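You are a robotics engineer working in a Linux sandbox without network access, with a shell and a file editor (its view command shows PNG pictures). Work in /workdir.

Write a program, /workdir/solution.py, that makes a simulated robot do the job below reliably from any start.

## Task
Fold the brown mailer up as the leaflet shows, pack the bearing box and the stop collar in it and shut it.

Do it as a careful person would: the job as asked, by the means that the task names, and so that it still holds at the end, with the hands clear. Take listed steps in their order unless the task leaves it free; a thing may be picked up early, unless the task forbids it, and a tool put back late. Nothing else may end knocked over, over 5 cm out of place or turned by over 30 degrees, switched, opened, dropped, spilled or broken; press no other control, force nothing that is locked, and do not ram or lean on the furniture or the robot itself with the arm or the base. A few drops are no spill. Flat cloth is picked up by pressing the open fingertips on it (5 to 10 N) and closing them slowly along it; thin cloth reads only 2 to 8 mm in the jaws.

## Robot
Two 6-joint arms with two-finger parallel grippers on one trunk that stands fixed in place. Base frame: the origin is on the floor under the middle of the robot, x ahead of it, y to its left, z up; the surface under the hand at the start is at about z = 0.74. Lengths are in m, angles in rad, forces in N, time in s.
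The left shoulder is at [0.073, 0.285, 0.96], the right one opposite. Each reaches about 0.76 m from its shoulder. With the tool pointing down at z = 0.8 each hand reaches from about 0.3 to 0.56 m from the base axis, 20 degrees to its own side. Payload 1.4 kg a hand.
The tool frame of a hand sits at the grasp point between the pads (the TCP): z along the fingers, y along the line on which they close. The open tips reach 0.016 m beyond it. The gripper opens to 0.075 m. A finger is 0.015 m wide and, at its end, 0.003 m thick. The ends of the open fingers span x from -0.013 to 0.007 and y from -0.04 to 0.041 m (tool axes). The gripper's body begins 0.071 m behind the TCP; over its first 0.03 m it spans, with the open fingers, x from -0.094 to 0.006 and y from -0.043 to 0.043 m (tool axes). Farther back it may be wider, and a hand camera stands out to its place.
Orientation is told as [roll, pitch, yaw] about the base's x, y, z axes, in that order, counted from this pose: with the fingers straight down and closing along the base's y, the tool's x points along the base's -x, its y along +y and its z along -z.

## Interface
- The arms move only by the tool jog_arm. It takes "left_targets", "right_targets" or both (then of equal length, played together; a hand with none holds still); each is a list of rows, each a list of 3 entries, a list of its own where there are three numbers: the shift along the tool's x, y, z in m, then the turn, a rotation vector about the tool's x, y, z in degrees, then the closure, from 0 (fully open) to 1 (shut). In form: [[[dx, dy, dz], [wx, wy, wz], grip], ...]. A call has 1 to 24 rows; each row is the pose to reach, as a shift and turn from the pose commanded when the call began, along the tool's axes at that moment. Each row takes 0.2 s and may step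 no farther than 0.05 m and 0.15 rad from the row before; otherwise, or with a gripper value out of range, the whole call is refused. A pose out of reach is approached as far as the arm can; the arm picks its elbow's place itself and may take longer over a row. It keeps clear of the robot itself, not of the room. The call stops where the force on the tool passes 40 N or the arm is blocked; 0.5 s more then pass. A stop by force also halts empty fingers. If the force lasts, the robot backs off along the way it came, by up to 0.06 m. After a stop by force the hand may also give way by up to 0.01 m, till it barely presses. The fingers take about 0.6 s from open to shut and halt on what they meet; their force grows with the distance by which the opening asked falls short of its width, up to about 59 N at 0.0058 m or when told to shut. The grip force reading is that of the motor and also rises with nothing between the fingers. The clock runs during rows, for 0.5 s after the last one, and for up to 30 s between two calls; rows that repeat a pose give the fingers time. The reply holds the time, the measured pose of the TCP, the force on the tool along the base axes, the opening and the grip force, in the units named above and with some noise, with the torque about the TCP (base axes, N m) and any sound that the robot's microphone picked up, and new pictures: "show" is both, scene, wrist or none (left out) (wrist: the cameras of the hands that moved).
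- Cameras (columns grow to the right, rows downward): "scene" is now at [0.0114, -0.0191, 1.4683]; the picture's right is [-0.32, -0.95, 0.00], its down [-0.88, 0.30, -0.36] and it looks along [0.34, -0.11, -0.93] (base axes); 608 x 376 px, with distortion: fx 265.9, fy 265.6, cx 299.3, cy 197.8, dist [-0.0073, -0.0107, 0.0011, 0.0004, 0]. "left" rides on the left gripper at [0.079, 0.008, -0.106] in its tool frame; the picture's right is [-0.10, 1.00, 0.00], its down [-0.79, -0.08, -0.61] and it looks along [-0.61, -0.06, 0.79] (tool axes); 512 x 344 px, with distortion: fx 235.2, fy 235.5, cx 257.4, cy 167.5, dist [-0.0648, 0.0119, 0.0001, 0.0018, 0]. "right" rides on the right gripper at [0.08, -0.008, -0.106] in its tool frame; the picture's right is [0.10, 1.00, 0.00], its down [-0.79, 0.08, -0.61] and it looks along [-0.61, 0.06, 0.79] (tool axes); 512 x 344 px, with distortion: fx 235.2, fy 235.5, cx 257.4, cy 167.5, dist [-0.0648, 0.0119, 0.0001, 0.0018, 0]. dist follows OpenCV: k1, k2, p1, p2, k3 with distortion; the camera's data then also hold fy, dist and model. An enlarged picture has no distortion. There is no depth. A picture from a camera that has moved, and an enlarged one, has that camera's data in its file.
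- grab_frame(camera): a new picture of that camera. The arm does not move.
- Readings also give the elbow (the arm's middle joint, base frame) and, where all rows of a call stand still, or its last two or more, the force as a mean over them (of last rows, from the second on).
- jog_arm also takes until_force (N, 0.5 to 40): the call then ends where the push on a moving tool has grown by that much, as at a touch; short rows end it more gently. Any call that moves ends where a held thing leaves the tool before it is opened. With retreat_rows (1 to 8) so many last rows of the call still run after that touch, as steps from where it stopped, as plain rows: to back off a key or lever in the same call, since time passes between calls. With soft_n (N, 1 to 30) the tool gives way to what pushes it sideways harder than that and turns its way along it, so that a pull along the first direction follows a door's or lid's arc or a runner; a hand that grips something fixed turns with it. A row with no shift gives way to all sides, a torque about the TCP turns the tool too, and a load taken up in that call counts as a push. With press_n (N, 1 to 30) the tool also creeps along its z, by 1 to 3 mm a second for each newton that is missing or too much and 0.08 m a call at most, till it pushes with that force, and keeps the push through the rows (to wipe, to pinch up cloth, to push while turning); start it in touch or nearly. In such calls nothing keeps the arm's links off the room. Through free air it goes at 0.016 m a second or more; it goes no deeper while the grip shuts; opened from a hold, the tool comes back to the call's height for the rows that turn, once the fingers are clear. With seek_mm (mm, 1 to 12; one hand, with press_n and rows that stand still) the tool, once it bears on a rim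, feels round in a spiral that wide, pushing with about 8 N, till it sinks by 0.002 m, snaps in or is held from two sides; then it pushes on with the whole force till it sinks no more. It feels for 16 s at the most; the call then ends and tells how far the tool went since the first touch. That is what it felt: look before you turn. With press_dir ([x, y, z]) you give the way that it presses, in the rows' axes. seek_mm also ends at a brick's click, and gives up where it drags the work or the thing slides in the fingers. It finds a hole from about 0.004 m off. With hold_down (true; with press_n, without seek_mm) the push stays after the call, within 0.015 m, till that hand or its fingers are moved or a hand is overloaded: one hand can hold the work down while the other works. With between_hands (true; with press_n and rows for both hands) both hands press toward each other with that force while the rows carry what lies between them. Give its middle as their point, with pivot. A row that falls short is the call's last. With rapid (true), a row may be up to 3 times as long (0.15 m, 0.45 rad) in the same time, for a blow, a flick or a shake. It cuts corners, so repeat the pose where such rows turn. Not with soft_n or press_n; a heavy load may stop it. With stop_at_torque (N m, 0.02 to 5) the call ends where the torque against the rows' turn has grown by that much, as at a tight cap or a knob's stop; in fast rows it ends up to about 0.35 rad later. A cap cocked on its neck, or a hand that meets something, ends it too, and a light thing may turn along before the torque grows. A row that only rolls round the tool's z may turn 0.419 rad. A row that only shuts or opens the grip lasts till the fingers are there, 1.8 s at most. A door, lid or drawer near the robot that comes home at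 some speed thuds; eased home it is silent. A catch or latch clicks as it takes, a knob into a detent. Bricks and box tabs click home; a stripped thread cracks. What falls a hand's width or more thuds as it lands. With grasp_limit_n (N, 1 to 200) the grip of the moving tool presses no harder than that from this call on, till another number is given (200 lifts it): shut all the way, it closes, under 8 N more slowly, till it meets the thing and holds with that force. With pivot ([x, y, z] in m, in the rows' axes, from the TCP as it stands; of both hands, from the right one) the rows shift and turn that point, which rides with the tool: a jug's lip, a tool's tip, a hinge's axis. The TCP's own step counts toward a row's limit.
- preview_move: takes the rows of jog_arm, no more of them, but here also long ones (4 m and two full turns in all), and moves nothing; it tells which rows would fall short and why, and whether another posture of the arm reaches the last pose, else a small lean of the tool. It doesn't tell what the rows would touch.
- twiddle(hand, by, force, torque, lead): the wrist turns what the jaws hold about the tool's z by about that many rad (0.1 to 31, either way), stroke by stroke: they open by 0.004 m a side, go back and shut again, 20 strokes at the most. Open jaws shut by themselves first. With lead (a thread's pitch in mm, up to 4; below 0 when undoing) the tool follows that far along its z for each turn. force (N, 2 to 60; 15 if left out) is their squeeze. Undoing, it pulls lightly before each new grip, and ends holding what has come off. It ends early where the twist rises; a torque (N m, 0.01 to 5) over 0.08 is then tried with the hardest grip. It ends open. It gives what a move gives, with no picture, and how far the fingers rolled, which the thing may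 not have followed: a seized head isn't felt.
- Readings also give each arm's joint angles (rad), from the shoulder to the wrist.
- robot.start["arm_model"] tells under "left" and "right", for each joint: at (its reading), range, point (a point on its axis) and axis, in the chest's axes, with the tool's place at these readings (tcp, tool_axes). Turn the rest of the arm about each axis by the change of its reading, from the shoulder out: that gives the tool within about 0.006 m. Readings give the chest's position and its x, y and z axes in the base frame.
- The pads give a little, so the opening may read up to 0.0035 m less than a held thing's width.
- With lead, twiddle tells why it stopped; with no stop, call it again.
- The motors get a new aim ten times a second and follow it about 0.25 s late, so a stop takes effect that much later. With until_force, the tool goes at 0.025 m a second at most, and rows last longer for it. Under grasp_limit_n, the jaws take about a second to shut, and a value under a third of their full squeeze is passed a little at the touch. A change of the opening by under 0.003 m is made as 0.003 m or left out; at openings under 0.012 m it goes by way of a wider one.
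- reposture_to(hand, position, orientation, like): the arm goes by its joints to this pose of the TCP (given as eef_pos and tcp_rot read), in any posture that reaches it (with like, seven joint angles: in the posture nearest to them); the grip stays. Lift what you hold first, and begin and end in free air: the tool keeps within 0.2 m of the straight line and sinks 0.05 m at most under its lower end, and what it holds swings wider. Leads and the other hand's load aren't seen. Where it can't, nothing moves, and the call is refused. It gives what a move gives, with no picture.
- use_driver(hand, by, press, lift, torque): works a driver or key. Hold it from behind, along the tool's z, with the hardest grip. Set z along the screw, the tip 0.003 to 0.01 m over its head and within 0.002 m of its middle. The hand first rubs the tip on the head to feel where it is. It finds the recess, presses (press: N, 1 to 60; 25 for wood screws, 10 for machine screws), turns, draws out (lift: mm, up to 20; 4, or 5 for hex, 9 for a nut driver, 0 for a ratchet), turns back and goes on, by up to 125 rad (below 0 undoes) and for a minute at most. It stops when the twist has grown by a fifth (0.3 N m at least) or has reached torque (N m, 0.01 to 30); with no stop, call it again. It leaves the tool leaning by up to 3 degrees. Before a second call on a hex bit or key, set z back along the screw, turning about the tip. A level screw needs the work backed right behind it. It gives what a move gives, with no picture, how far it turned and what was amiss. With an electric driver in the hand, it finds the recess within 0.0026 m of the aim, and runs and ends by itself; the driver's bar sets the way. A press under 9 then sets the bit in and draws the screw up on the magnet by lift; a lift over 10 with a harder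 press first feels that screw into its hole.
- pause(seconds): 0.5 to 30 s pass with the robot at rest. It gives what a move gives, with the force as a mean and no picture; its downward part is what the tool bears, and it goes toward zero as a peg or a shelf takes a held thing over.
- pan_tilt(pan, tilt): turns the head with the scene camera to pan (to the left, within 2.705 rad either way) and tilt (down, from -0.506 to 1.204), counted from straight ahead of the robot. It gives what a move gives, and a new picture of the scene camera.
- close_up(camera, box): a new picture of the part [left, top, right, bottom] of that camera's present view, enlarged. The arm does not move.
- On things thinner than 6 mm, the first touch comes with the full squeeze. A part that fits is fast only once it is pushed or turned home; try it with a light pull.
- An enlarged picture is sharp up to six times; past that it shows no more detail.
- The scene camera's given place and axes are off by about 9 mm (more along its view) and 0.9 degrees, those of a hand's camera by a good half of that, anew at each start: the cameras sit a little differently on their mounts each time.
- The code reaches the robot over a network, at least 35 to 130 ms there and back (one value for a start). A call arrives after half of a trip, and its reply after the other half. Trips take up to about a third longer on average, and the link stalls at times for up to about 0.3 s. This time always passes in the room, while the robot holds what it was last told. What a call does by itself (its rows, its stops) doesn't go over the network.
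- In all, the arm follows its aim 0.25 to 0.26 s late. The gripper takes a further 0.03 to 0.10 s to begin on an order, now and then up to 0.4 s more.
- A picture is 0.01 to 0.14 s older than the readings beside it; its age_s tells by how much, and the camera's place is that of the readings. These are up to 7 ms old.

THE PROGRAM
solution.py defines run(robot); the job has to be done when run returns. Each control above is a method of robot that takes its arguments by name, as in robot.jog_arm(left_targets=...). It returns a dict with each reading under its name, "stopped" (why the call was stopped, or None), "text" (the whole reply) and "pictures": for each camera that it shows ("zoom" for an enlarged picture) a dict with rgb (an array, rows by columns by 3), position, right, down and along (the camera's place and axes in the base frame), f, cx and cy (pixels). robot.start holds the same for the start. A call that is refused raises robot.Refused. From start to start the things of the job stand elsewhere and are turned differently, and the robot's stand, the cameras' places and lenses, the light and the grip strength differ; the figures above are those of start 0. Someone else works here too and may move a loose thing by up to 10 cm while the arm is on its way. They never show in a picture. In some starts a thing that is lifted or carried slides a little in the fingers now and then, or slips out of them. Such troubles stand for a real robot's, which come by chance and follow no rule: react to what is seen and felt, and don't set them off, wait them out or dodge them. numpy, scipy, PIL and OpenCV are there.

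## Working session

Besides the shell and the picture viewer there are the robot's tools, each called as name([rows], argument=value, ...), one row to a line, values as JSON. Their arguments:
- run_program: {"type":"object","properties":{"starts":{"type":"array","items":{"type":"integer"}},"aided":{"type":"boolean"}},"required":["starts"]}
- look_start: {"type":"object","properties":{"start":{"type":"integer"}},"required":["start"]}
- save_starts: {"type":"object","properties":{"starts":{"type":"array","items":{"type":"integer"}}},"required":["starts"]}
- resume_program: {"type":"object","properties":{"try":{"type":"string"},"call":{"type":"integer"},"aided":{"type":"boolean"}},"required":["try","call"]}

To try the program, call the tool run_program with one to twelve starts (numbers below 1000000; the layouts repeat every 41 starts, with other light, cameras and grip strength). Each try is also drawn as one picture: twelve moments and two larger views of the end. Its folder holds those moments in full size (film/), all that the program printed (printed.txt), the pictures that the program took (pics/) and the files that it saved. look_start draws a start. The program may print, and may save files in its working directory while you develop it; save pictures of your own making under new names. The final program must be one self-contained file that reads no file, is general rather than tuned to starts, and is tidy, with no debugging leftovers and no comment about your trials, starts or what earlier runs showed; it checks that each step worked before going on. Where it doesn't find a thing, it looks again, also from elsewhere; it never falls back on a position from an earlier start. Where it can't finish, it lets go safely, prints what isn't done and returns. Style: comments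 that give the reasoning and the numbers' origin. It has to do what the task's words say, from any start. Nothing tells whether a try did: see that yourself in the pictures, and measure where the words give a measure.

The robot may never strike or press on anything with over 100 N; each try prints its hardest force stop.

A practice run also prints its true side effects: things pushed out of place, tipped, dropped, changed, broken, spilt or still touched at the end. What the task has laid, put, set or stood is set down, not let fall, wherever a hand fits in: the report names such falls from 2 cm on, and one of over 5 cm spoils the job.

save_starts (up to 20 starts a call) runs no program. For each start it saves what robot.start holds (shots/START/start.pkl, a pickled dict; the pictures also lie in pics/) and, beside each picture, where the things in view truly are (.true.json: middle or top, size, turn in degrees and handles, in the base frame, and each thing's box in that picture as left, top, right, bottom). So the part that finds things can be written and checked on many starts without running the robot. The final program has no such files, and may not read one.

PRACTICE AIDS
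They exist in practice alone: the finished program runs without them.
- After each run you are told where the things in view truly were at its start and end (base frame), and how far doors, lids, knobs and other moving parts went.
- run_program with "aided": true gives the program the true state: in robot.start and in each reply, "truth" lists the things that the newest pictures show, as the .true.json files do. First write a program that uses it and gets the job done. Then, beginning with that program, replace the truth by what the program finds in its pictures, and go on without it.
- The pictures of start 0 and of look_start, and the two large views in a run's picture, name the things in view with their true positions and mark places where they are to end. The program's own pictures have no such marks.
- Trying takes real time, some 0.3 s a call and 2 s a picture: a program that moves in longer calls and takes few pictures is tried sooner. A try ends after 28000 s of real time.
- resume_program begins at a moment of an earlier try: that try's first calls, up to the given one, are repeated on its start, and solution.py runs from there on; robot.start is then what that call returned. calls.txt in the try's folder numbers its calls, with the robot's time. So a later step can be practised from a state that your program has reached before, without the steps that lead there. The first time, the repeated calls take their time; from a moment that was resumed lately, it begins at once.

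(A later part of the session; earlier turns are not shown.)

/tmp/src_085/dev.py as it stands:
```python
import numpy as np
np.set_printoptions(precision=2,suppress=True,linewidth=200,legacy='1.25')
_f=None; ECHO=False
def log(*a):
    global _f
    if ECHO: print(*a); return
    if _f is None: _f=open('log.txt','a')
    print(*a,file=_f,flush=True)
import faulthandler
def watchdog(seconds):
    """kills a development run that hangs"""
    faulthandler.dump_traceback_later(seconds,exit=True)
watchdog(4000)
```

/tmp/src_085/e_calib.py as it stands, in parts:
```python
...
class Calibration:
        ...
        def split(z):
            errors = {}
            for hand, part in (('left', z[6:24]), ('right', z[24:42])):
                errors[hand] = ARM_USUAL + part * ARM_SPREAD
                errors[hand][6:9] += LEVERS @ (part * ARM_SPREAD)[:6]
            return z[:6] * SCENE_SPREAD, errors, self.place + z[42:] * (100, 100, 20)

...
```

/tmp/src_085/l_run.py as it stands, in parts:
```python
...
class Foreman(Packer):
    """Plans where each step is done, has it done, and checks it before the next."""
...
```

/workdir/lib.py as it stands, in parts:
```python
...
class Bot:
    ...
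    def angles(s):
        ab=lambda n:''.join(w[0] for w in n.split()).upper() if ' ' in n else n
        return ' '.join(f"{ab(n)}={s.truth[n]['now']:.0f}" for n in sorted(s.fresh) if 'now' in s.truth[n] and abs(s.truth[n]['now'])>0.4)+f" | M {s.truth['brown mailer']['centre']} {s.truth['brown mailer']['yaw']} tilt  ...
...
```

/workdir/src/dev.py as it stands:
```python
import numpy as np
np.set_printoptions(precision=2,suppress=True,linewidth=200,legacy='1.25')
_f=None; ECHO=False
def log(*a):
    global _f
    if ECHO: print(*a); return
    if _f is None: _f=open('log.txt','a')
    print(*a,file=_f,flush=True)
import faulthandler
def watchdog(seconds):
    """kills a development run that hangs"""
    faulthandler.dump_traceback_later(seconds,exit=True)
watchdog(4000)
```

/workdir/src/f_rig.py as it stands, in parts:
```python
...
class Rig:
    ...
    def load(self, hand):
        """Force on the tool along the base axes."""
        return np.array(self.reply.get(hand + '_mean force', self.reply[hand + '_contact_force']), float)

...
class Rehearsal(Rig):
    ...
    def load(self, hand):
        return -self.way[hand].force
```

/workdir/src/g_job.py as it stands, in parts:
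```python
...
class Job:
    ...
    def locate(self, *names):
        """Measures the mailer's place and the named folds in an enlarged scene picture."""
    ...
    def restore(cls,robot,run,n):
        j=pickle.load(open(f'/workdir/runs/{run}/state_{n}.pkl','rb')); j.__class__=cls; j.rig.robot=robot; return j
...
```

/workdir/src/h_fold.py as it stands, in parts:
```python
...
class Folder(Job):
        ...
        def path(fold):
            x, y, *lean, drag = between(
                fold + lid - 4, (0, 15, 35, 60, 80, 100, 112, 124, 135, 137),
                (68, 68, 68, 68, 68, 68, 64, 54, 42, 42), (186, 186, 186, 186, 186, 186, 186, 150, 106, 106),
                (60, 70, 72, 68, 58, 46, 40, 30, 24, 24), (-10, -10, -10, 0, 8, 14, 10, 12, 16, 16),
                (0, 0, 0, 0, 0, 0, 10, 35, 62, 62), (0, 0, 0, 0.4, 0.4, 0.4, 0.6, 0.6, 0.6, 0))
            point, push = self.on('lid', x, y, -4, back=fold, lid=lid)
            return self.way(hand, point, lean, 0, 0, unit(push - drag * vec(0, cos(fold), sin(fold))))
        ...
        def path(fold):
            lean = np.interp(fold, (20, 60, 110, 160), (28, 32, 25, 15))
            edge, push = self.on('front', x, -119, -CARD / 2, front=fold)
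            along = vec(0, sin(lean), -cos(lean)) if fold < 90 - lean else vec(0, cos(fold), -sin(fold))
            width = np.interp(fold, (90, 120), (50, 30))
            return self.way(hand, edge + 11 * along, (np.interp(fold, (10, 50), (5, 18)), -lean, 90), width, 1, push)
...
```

```bash
cd /workdir; cat > /tmp/t_loc.py <<'E'
import sys,json; sys.path.insert(0,'/workdir/src')
import dev; dev.ECHO=True
from l_run import *
import time
run,n,pic=sys.argv[1],int(sys.argv[2]),sys.argv[3]
class R:
    class Refused(Exception): pass
    def close_up(s,**k):
        d=json.load(open(f'/workdir/runs/{run}/pics/{pic}_zoom.json')); d['rgb']=cv2.imread(f'/workdir/runs/{run}/pics/{pic}_zoom.png')[...,::-1]
        return {'text':'','pictures':{'zoom':d}}
j=Foreman.restore(R(),run,n)
j.angles.update(eval(sys.argv[4]))
t=time.time(); j.locate(*sys.argv[5].split(',')); print(j.place,j.angles,time.time()-t)
E
python /tmp/t_loc.py 087_start8 159 231 "{'lid':-25,'back': 92, 'left back ear': -38, 'right back ear': -38}" back,lid,front | cut -c1-200; sed -n 60,250p src/d_vision.py
```

```text
locate ('back', 'lid', 'front') [410.4 -82.  -94.9  93.5 -24.2  64.4] moved [-22.7  -3.6   2.5] 114 0.37 iou 0.627 |  M[432, -80, 741] -98.0
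locate ('back', 'lid', 'front') [410.4 -81.9 -94.9  92.9 -24.2  34.5] moved [-22.7  -3.5   2.5] 149 0.59 iou 0.71 |  M[432, -80, 741] -98.0
locate ('back', 'lid', 'front') [410.4 -82.2 -94.9 102.4  -0.9  34.6] moved [-22.7  -3.8   2.5] 198 0.84 iou 0.865 |  M[432, -80, 741] -98.0
[410.36 -82.18 -94.91] {'back': 102.40983146827567, 'right wing': 20, 'front': 34.560371012021925, 'left top': 0, 'left inner': 0, 'right top': 0, 'right inner': 0, 'lid': -0.9134388695050764, 'left b
        """Colours at the grid's cells on a level plane, and which of them are in sight."""
        pixels = self.project(np.column_stack([grid.points, np.full(len(grid.points), TABLE + height)]))
        seen = self.lookup(self.hidden, pixels, 1).reshape(grid.shape) == 0
        pixels = pixels.astype(np.float32).reshape(*grid.shape, 2)
        return cv2.remap(cv2.GaussianBlur(self.rgb, (0, 0), 0.6), pixels, None, cv2.INTER_LINEAR), seen


class Grid:
    """Cells on the bench; the first index runs along the base's x, the second along its y."""

    def __init__(self, low, high, step):
        self.low, self.step = np.asarray(low, float), step
        x, y = np.meshgrid(*(np.arange(a, b, step) for a, b in zip(low, high)), indexing='ij')
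        self.shape, self.points = x.shape, np.column_stack([x.ravel(), y.ravel()])

    def point(self, index):
        return self.low + self.step * np.asarray(index)

    def index(self, point):
        return (np.asarray(point)[..., :2] - self.low) / self.step

    def lookup(self, image, points):
        i = np.clip(np.round(self.index(points)).astype(int), 0, np.array(self.shape) - 1)
        return image[i[..., 0], i[..., 1]]

    def distance(self, mask):
        """How far each cell lies outside the mask; below zero inside it."""
        mask = (mask > 0).astype(np.uint8)
        outside, inside = (np.minimum(cv2.distanceTransform(m, cv2.DIST_L2, 5), 1000) for m in (1 - mask, mask))
        return self.step * (outside - inside)

    def fill(self, outlines):
        mask = np.zeros(self.shape, np.uint8)
        for outline in outlines:
            cv2.fillPoly(mask, [np.round(8 * self.index(outline)[:, ::-1]).astype(np.int32)], 1, shift=3)
        return mask


def warmth(rgb):
    """About 0.15 for card, 0.45 for brass, 0 for grey things and -0.35 for the bearing box's blue."""
    return (rgb[..., 0] - rgb[..., 2]) / (rgb.sum(-1) + 15)


def footprint(place, angles):
    """Outlines of all panels as seen from straight above."""
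    return [apply(on_table(place) @ T, RINGS[name]) for name, T in panel_poses(angles).items()]


def match_mailer(picture, angles, centre, reach, yaws):
    """Best place of the mailer within reach of centre, and the share of it that is seen brown."""
    eye, step = picture.pose[:3, 3], 4

    def cast(yaw):      # the outlines as the camera sees them against the bench
        return [(eye + (ring - eye) * (TABLE + CARD - eye[2]) / (ring[:, 2:] - eye[2]))[:, :2] - centre
                for ring in footprint((*centre, yaw), angles)]

    radius = step * (int(np.linalg.norm(np.vstack(cast(yaws[0]) + cast(yaws[-1])), axis=1).max()) // step + 6)
    grid = Grid(centre - reach - radius, centre + reach + radius + 1, step)
    rgb, seen = picture.from_above(grid, CARD)
    votes = np.where(warmth(rgb) > BROWN, 1, -0.5).astype(np.float32) * seen
    stencil, best = Grid((-radius, -radius), (radius + 1, radius + 1), step), (-1, None)
    for yaw in yaws:
        mask = stencil.fill(cast(yaw))
        weights = 2 * mask.astype(np.float32) - cv2.dilate(mask, np.ones((9, 9), np.uint8))
        scores = cv2.matchTemplate(votes, weights, cv2.TM_CCORR) / mask.sum()
        if scores.max() > best[0]:
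            best = scores.max(), vec(*grid.point(np.unravel_index(scores.argmax(), scores.shape)) + radius, yaw)
    return best[1], best[0]


def card_cover(picture, poses):
    """The pixels that the card covers, for panel poses given in the camera's axes."""
    cover = np.zeros(picture.size, np.uint8)
    for name, T in poses.items():
        for z in (-CARD / 2, 0, CARD / 2):
            ring = picture.pixels(apply(T, RINGS[name] + z * UP))
            cv2.fillPoly(cover, [np.round(8 * ring).astype(np.int32)], 1, shift=3)
    return cover


def card_silhouette(picture, poses):
    """Points of the card that should stand against the background: (panel, points, picture normals)."""
    cover, found = card_cover(picture, poses), []
    for name, T in poses.items():
        points, outward = EDGES[name]
        normals = picture_normals(picture, T, points, outward, UP)
        across = picture.pixels(apply(T, points + UP)) - picture.pixels(apply(T, points))
        points = points + CARD / 2 * np.sign(np.sum(across * normals, 1))[:, None] * UP    # the face that sticks out
        pixels = picture.pixels(apply(T, points))
        free = (apply(T, points)[:, 2] > 30) & (picture.lookup(picture.hidden, pixels, 1) == 0)
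        for ahead in (2.5, 4):
            free &= picture.lookup(cover, pixels + ahead * normals, 1) == 0
        found.append((name, points[free], normals[free]))
    return found


def picture_normals(picture, T, points, outward, face):
    """Unit normals in the picture of edges that lie in a face."""
    here = picture.pixels(apply(T, points))
    along = picture.pixels(apply(T, points + np.cross(outward, face))) - here
    normals = along[:, ::-1] * (1, -1) / (np.linalg.norm(along, axis=1, keepdims=True) + 1e-9)
    return normals * np.sign(np.sum((picture.pixels(apply(T, points + outward)) - here) * normals, 1))[:, None]


# Outer edge and end of an open finger, as (y, z) in the plane x = 6 that faces the hand camera.
FINGER_EDGE = [(37.5, 15), (39.9, 15), (42, 6), (44.8, -14), (57, -40)]


def finger_silhouette(picture, poses):
    """Like card_silhouette for the open fingers; the card is behind them, so the normals point in."""
    points, outward = [], []
    for a, b in zip(FINGER_EDGE, FINGER_EDGE[1:]):
        a, b = vec(6, *a), vec(6, *b)
        for share in np.linspace(0.25, 0.75, 3):
            points += [a + share * (b - a), (a + share * (b - a)) * (1, -1, 1)]
            outward += [np.cross((1, 0, 0), unit(b - a)), np.cross((1, 0, 0), unit(b - a)) * (1, -1, 1)]
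    points = np.array(points)
    return [('hand', points, -picture_normals(picture, poses['hand'], points, np.array(outward), (1, 0, 0)))]


def seek_edges(picture, pixels, normals, reach):
    """How far along each normal the brown falls off most steeply; nan where it does not."""
    steps = np.arange(-reach - 1.5, reach + 1.6, 0.5)
    line = pixels[:, None] + steps[None, :, None] * normals[:, None]
    along = (normals[:, ::-1] * (-1, 1))[:, None]
    profile = sum(cv2.remap(picture.brown, (line + k * along).astype(np.float32), None, cv2.INTER_LINEAR,
                            borderMode=cv2.BORDER_REPLICATE) for k in (-1, 0, 1)) / 3
    fall, steps = profile[:, :-4] - profile[:, 4:], steps[2:-2]
    best = np.clip(np.argmax(fall * (1 - 0.3 * (steps / reach) ** 2), 1), 1, len(steps) - 2)
    a, b, c = (fall[np.arange(len(fall)), best + k] for k in (-1, 0, 1))
    offset = steps[best] + 0.25 * np.clip((a - c) / np.minimum(a - 2 * b + c, -1e-6), -2, 2)
    return np.where((b > 6) & (abs(offset) < reach), offset, np.nan)    # 6 is well over the grain


class EdgeFit:
    """Moves a model until its silhouette lies on the brown edges of the pictures.

    model(x) gives, for each picture, the poses of its parts in that camera's axes. The search
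    narrows from round to round, and edges far from the model count less and less."""

    def __init__(self, pictures, model, start, spread, reaches, silhouette=card_silhouette):
        start, spread = np.array(start, float), np.array(spread, float)
        self.x, self.weight = start.copy(), np.zeros((len(start), len(start)))
        self.hits, self.samples = {}, {}
        for reach in reaches:
            edges, self.samples = [], {}
            for k, (picture, poses) in enumerate(zip(pictures, model(self.x))):
                for name, points, normals in silhouette(picture, poses):
                    self.samples[name] = self.samples.get(name, 0) + len(points)
                    if len(points):
                        pixels = picture.pixels(apply(poses[name], points))
                        offset = seek_edges(picture, pixels, normals, reach)
                        ok = np.isfinite(offset)
                        edges.append((k, name, points[ok], (pixels + offset[:, None] * normals)[ok], normals[ok]))
            if not sum(len(edge[2]) for edge in edges):
                return

            def misses(x):
                poses = model(x)
                return [np.sum((pictures[k].pixels(apply(poses[k][name], points)) - pixels) * normals, 1)
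                        for k, name, points, pixels, normals in edges]

            miss, step, scale = np.concatenate(misses(self.x)), np.zeros(len(start)), max(reach / 4, 0.5)
            slopes = np.column_stack([(np.concatenate(misses(self.x + 0.01 * d)) - miss) / 0.01
                                      for d in np.diag(spread)])
            for _ in range(6):
                trust = 0.5 / scale ** 2 / (1 + ((miss + slopes @ step) / scale) ** 2) ** 2
                weight = slopes.T @ (slopes * trust[:, None])
                step = -np.linalg.solve(weight + np.eye(len(start)),
                                        slopes.T @ (trust * miss) + (self.x - start) / spread)
            self.x, self.weight = self.x + step * spread, weight / np.outer(spread, spread)
        for edge, miss in zip(edges, misses(self.x)):
            self.hits[edge[1]] = self.hits.get(edge[1], 0) + int(np.sum(abs(miss) < 1.5))

    def count(self, names=None):
        return sum(self.hits.get(name, 0) for name in names or self.hits)

    def share(self, names=None):
        """Share of the expected edge points that were found where the model has them."""
        return self.count(names) / max(sum(self.samples.get(name, 0) for name in names or self.samples), 1)

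    def whitener(self, floor):
        """Matrix that turns an error in x into units of its uncertainty, which is at least floor."""
        loose = np.linalg.inv(self.weight + 1e-4 * np.eye(len(self.x)))
        return np.linalg.cholesky(np.linalg.inv(loose + np.diag(np.square(floor)))).T
```

```bash
cd /workdir; cat src/c_mailer.py src/e_calib.py
```

```text
from b_arm import *  #DEV


# ---------------------------------------------------------------- the mailer

def arc(x, y, radius, start, end, count):
    return [(x + radius * cos(a), y + radius * sin(a)) for a in np.linspace(start, end, count)]


def mirrored(half):
    return half + [(-x, y) for x, y in half[::-1]]


# The die cut, measured in enlarged pictures of the flat blank. The mailer frame has its
# origin under the middle of the base, x to the right, y toward the lid and z up.
CARD = 3.0
WALL_Y = 56.5       # creases of the front and back wall
WALL = 63.0         # height of all walls
EAR_X, EAR = 90.0, 51.0
SIDE_X = 93.3       # crease of an outer side wall
INNER_X, INNER = 163.0, 60.0
LID_Y, WING_X, TUCK_Y = 119.5, 82.0, 229.2


def cut_panels():
    """name: (parent, point on its crease, direction in which it lies from there, outline)"""
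    panels = {
        'base': (None, (0, 0), (0, 0), mirrored([(SIDE_X, -WALL_Y), (SIDE_X, WALL_Y)])),
        'front': ('base', (0, -WALL_Y), (0, -1),
                  mirrored([(EAR_X, -WALL_Y), (EAR_X, -119)] + arc(0, -119, 11, 0, 75, 4))),
        'back': ('base', (0, WALL_Y), (0, 1), mirrored([(EAR_X, WALL_Y), (EAR_X, LID_Y)])),
        'lid': ('back', (0, LID_Y), (0, 1), mirrored([(WING_X, LID_Y), (WING_X, TUCK_Y)])),
        'tuck': ('lid', (0, TUCK_Y), (0, 1), mirrored([(76.5, TUCK_Y)] + arc(56.5, 266, 20, 0, 90, 5)))}
    ear = [(90, 59.5), (137, 59.5), (141, 63), (141, 103), (117, 116.5), (90, 117.5)]
    inner = [(163, 53.5), (223, 50.5), (223, 40), (226, 38), (226, 20), (223, 18)]
    for s, side in ((1, 'right '), (-1, 'left ')):
        for name, parent, x, outline in (
                ('back ear', 'back', EAR_X, ear),
                ('front ear', 'front', EAR_X, [(x, -y) for x, y in ear]),
                ('outer', 'base', SIDE_X, [(93.3, -57.5), (156.3, -57.5), (156.3, 57.5), (93.3, 57.5)]),
                ('top', side + 'outer', SIDE_X + WALL, [(156.3, -57.5), (163, -57.5), (163, 57.5), (156.3, 57.5)]),
                ('inner', side + 'top', INNER_X, inner + [(x, -y) for x, y in inner[::-1]]),
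                ('wing', 'lid', WING_X, [(82, 123), (90, 123), (106, 130), (122, 144), (131, 157), (134.5, 168),
                                         (134.5, 205), (82, 222.5)])):
            panels[side + name] = (parent, (s * x, 0), (s, 0), [(s * x, y) for x, y in outline])
    return panels


PANELS = cut_panels()


def panel_poses(angles):
    """For each panel, the pose that takes its flat outline to the mailer frame.

    The creases lie in the middle of the card, which is z = 0 of the flat outline."""
    poses = {}
    for name, (parent, crease, way, _) in PANELS.items():
        if parent is None:
            poses[name] = pose(p=CARD / 2 * UP)
            continue
        fold, crease = angles.get(name, 0), vec(*crease, 0)
        R = turn(1, -fold * way[0]) if way[0] else turn(0, fold * way[1])
        poses[name] = poses[parent] @ pose(R, crease - R @ crease)
    return poses


def edge_samples(outline, step=7):
    """Points along an outline, with the outward normal at each."""
    corners = np.array(outline, float)
    following = np.roll(corners, -1, 0)
    hand = np.sign(np.sum(corners[:, 0] * following[:, 1] - corners[:, 1] * following[:, 0]))
    points, normals = [], []
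    for a, b in zip(corners, following):
        count = int(round(np.linalg.norm(b - a) / step))
        along = unit(b - a)
        points += [(*(a + (b - a) * (i + 0.5) / count), 0) for i in range(count)]
        normals += [(hand * along[1], -hand * along[0], 0)] * count
    return np.array(points), np.array(normals)


def dense_outline(outline, step=25):
    """The outline in short pieces, which stay straight enough under a lens's distortion."""
    corners = [vec(x, y, 0) for x, y in outline]
    return np.vstack([np.linspace(a, b, int(np.linalg.norm(b - a) / step) + 1, endpoint=False)
                      for a, b in zip(corners, corners[1:] + corners[:1])])


EDGES = {name: edge_samples(panel[3]) for name, panel in PANELS.items()}
RINGS = {name: dense_outline(panel[3]) for name, panel in PANELS.items()}
FACES = {name: np.vstack([ring + share * (ring.mean(0) - ring) for share in (0, 0.35, 0.7)]) for name, ring in RINGS.items()}
from d_vision import *  #DEV


# ---------------------------------------------------------------- calibration

SCENE_SPREAD = vec(7, 7, 8, 0.7, 0.7, 0.7)      # the scene camera's stated 9 mm and 0.9 degrees
SIGHT_FLOOR = vec(0.5, 0.5, 0.5, 0.1, 0.1, 0.1)  # play in the joints, which no model removes


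class Calibration:
    """Finds the errors of both arms and all cameras from views of the flat blank.

    The blank is a target of known shape, so each view gives the camera's pose over it. The
    fingers in the same view give the camera's pose on the hand. All views together, with the
    errors' usual spread, fix one frame in which arms and cameras agree to a millimetre or two."""

    def __init__(self, arms):
        self.arms = arms
        self.begin(None)

    def begin(self, place):
        """Starts afresh, with the blank's rough place."""
        self.scene, self.place, self.sights, self.mounts = np.zeros(6), place, [], {}
        self.solution = np.zeros(42)
        for arm in self.arms.values():
            arm.errors = ARM_USUAL.copy()

    def camera(self, picture, scene=None, errors=None):
        """True pose of the camera that took the picture."""
        if picture.arm is None:
            return picture.told @ nudge(self.scene if scene is None else scene)
        errors = picture.arm.errors if errors is None else errors[picture.arm.name]
        return picture.arm.true_pose(picture.joints, errors) @ picture.mount @ nudge(errors[12:])

    def guesses(self, picture):
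        """Camera poses over the blank that are worth refining, the likeliest first.

        Before calibration a hand camera may look up to 15 degrees past where it is believed to,
        so all such turns are tried: brown should lie just inside the outline and not outside."""
        camera = inverse(on_table(self.place)) @ picture.pose
        points, outward = (np.vstack([EDGES[name][k] for name in PANELS])[::2] for k in (0, 1))
        grid = Grid((-260, -150), (260, 320), 1)
        outer = grid.lookup(grid.fill([panel[3] for panel in PANELS.values()]), points + 6 * outward) == 0
        pairs = apply(inverse(camera), np.vstack([(points + k * outward)[outer] for k in (-9, 9)]))
        brown = cv2.GaussianBlur((warmth(picture.rgb) > BROWN).astype(np.float32), (0, 0), 3)
        brown[picture.hidden > 0] = np.nan
        turns = block(*(np.arange(-most, most + 1, step) for most, step in ((15, 1.5), (15, 1.5), (8, 4))))
        scores = []
        for R in rot(turns):
            inside, outside = picture.lookup(brown, picture.pixels(pairs @ R), np.nan).reshape(2, -1)
            scores.append(np.nansum(inside - outside - 0.3))
        chosen = []
        for by in turns[np.argsort(scores)[::-1]]:
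            if all(np.linalg.norm(by - other) > 5 for other in chosen) and len(chosen) < 4:
                chosen.append(by)
        return [camera @ pose(rot(by)) for by in chosen]

    def add(self, picture):
        """Takes in a view of the blank; tells whether it was of use."""
        flat, best = panel_poses({}), None
        for camera in self.guesses(picture):
            for reaches in ((20, 14, 9), (9, 5, 3), (3, 2, 2)):
                fit = EdgeFit([picture], lambda x: [{n: inverse(camera @ nudge(x)) @ T for n, T in flat.items()}],
                              np.zeros(6), (15, 15, 15, 3, 3, 3), reaches)
                camera = camera @ nudge(fit.x)
            if best is None or fit.count() > best[0].count():
                best = fit, camera
            if fit.share() > 0.8:
                break
        fit, camera = best
        log('sight', picture.arm and picture.arm.name, fit.count(), round(fit.share(), 2))  #DEV
        if fit.count() < 50 or fit.share() < 0.65:
            return False
        self.sights.append((picture, camera, fit.whitener(SIGHT_FLOOR)))
        if picture.arm is not None:
            fit = EdgeFit([picture], lambda x: [{'hand': inverse(picture.mount @ nudge(x))}],
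                          picture.arm.errors[12:], ARM_SPREAD[12:], (14, 8, 4, 2), finger_silhouette)
            log('  fingers', fit.count(), fit.x.round(1))  #DEV
            if fit.count() >= 18:
                self.mounts[picture] = fit.x, fit.whitener((1, 1, 1, 0.1, 0.1, 0.1))
        self.adjust()
        return True

    def misfits(self, scene, errors, place):
        """How far each view is from what these errors foretell, in its own standard deviations."""
        return np.array([white @ as_nudge(inverse(on_table(place) @ camera) @ self.camera(picture, scene, errors))
                         for picture, camera, white in self.sights])

    def adjust(self):
        """Solves for the likeliest errors, given all views and the errors' usual spread."""
        def split(z):
            errors = {}
            for hand, part in (('left', z[6:24]), ('right', z[24:42])):
                errors[hand] = ARM_USUAL + part * ARM_SPREAD
                errors[hand][6:9] += LEVERS @ (part * ARM_SPREAD)[:6]
            return z[:6] * SCENE_SPREAD, errors, self.place + z[42:] * (100, 100, 20)

        def misfit(z):
            scene, errors, place = split(z)
            mounts = [white @ (errors[picture.arm.name][12:] - x) for picture, (x, white) in self.mounts.items()]
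            return np.concatenate([*self.misfits(scene, errors, place), *mounts, z])

        result = least_squares(misfit, np.r_[self.solution, 0, 0, 0], loss='soft_l1', f_scale=2, max_nfev=8)
        self.solution = result.x[:42]
        self.scene, errors, self.place = split(result.x)
        self.cost = result.cost  #DEV
        for hand, arm in self.arms.items():
            arm.errors = errors[hand]

    def review(self):
        """A view that is at odds with the others is fitted anew from where they put it, or dropped.

        Good views misfit by 2 to 5 standard deviations, wrongly fitted ones by 15 or more."""
        def odds():
            return np.linalg.norm(self.misfits(None, None, self.place), axis=1)
        for _ in range(3):
            if len(self.sights) < 4 or odds().max() < 8:
                break
            log('review', odds().round(1))
            picture = self.sights.pop(odds().argmax())[0]
            self.adjust()
            picture.pose = self.camera(picture)
            if self.add(picture) and odds()[-1] > 8:
                self.sights.pop()
                self.adjust()

    def views(self, hand):
        return sum(picture.arm is self.arms[hand] for picture, _, _ in self.sights)
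```

```bash
cd /workdir; sed -n 137,164p runs/087_start8/log.txt | tr -s ' ' | sed 's/\[ /[/g' | cut -c1-210; grep -h ' hold ' runs/08[57]_start*/log.txt | tr -s ' ' | sed 's/\[ /[/g' | awk -F'F\\[' '{print $2}' | cut -d']' -f1 | python -c "
import sys,numpy as np
A=np.array([[float(x) for x in l.split()] for l in sys.stdin]); print(len(A)); print(np.percentile(A,[0,2,10,50,90,98,100],axis=0).round(1))"
```

```text
locate () [433.1 -78.4 -97.4] moved [3.1 -3.4 0.6] 237 0.94 iou 0.905 | FW=39 RLW=21 M[432, -80, 741] -98.0
room ('fold_back', 'right') 27
SAVED 159 before fold_back 318s
162 327s hold l [-164.5 5.5 0.9] e[5. 3. -5.] F[-3.6 4.7 23.6] w74.6 | BW=40 FW=39 lid=-1 M[432, -80, 742] -97.0
164 332s bend 56 f0.5 r [68.8 127.2 106. ] e[1. -1. -3.] F[0.2 -0.7 -0.9] w0.0 | BW=57 LOW=2 LWT=1 RLW=22 TF=-1 M[432, -80, 749] -97.0 tilt 4
165 333s bend 67 f0.4 r [68.8 104.9 115.8] e[1. 0. -6.] F[0. 1.2 0.7] w0.0 | BW=69 LOW=2 lid=1 RLW=21 TF=-1 M[432, -80, 748] -97.0 tilt 3
166 335s bend 77 f0.4 r [68.6 82.8 121.2] e[1. 2. -8.] F[0.7 1.2 -0.8] w0.0 | BW=79 LOW=2 LWT=1 lid=2 RLW=21 TF=-1 M[432, -80, 748] -97.0 tilt 3
167 336s bend 87 f0.5 r [67.9 63.5 126.4] e[-0. 5. -5.] F[-0.2 2.1 -0.3] w0.0 | BW=89 lid=3 RLW=21 TF=-1 M[432, -80, 742] -97.0
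168 337s bend 97 f0.9 r [67.9 40. 126.4] e[-0. 4. -3.] F[-0.3 1.8 0.3] w0.0 | BW=99 lid=4 RLW=21 TF=-1 M[432, -80, 742] -97.0
169 338s bend 108 f1.1 r [66.2 17.4 120.2] e[1. 4. -4.] F[0.3 2.1 0.1] w0.0 | BW=110 lid=4 RLW=21 TF=-1 M[432, -80, 742] -97.0
170 340s bend 120 f1.1 r [56.9 9.9 93.7] e[-0. 5. 0.] F[-0.6 1.5 1. ] w0.0 | BW=119 lid=4 RLW=21 TF=-1 M[432, -80, 742] -97.0
171 341s bend 131 f1.4 r [46.6 22.8 55.4] e[1. 5. 5.] F[0.9 -0.8 1.6] w0.0 | BW=127 lid=2 RLW=21 M[432, -80, 741] -97.0
172 343s crease 7 129.4 135.2 r [45.6 16. 49.2] e[-1. -7. -6.] F[-0.7 3.2 2.5] w0.0 | BW=137 FW=39 LBE=-2 lid=2 RBE=-2 RLW=21 M[431, -80, 742] -97.0
173 346s crease 13 137.4 143.2 r [50.9 7.9 44.7] e[5. -8. -5.] F[0. 5.1 7.8] w0.0 | BW=142 LBE=-11 lid=2 RBE=-11 RLW=21 M[428, -80, 742] -98.0
174 348s crease 18 143.5 149.3 r [50.4 3. 39.6] e[-0. -5. -5.] F[-1.5 7.5 13.6] w0.0 | BW=147 LBE=-23 lid=2 RBE=-23 RLW=21 M[426, -81, 741] -98.0
175 349s crease 20 147.0 152.7 r [50.7 -0.3 36.9] e[0. -3. -3.] F[-1.1 6.2 16.8] w0.0 | BW=150 LBE=-32 lid=2 RBE=-32 RLW=21 M[426, -81, 741] -98.0
176 351s crease 22 150.6 156.3 r [50.8 -3.3 33.8] e[0. -3. -3.] F[-1.5 6.6 18.5] w0.0 | BW=153 LBE=-44 lid=2 RBE=-44 RLW=21 M[426, -81, 741] -98.0
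177 353s pinned r [52.4 -4.4 26.2] e[2. -1. -8.] F[-0.7 -0.1 15.3] w0.0 | BW=161 FW=38 LBE=-72 lid=2 RBE=-72 RLW=20 M[426, -81, 741] -98.0
178 355s let go r [52.7 -6.4 25.3] e[2. -3. -8.] F[-0.2 -1.7 15. ] w0.0 | BW=162 FW=37 LBE=-76 lid=1 RBE=-76 RLW=19 M[426, -81, 741] -98.0
179 359s under l [-58. -133.3 47.8] e[0. 4. 4.] F[-0.9 -0.2 1.7] w0.0 r [54.4 -6.7 25.6] e[4. -3. -8.] F[-1.6 -1. 16.2] w0.0 | BW=162 FW=36 lid=3 RBE=-77 RFE=-2 RLW=17 TF=-1 M[420, -83, 741] -93.0
180 360s bend 13 f1.5 l [-56.8 -123.6 78.7] e[1. 5. 3.] F[-1.2 -0.8 -0.7] w0.0 | BW=162 FW=36 lid=2 RBE=-78 RFE=-2 RLW=16 TF=-1 M[420, -83, 741] -93.0
181 361s bend 28 f0.8 l [-57.1 -105. 109.8] e[1. 4. 1.] F[0.2 0.5 -0.6] w0.0 | BW=162 FW=36 lid=2 RBE=-78 RFE=-2 RLW=16 TF=-1 M[420, -83, 741] -93.0
182 363s bend 42 f0.3 l [-57.7 -82. 130.5] e[0. 1. -2.] F[0.4 -0. -0.8] w0.0 | BW=162 FW=36 lid=2 RBE=-78 RFE=-2 RLW=16 TF=-1 M[420, -83, 741] -93.0
183 364s bend 56 f0.4 l [-58.8 -53.3 150. ] e[-1. 0. 1.] F[0.5 0.2 0.8] w0.0 | BW=162 FW=36 LBE=-78 lid=2 RBE=-78 RFE=-2 RLW=16 M[420, -83, 741] -93.0
184 366s bend 64 f0.3 l [-57.9 -35.4 157.3] e[0. 0. 3.] F[-0.3 -0.9 0.4] w0.0 | BW=162 FW=36 LBE=-78 lid=2 RBE=-78 RFE=-2 RLW=16 TF=-1 M[420, -83, 741] -93.0
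184 366s opened l [-57.9 -35.4 157.3] e[0. 0. 3.] F[-0.3 -0.9 0.4] w0.0 r [54.8 -6.3 25.6] e[4. -3. -8.] F[-1.1 -0.3 17.6] w0.0 | BW=162 FW=36 LBE=-78 lid=2 RBE=-78 RFE=-2 RLW=16 TF=-1 M[420, -83, 741] -93.0
189 378s hold l [-164.5 8.6 1.2] e[5. 7. -4.] F[-2.2 8.4 22.1] w74.2 | BW=162 FW=36 LBE=-78 lid=2 RBE=-78 RFE=-2 RLW=16 M[420, -83, 741] -93.0
locate ('back', 'lid', 'front') [410.4 -82. -94.9 93.5 -24.2 64.4] moved [-22.7 -3.6 2.5] 114 0.37 iou 0.627 | RBE=-45 RFE=-1 RLW=16 TF=-1 M[409, -84, 742] -95.0
203
[[-8.3 -3.9 14.9]
 [-7.3 -3.3 19.4]
 [-6.5 -1.2 21.1]
 [-3.9  2.  27.4]
 [ 5.8  4.1 29.8]
 [ 7.   5.8 31.4]
 [ 7.7  8.4 31.9]]
```

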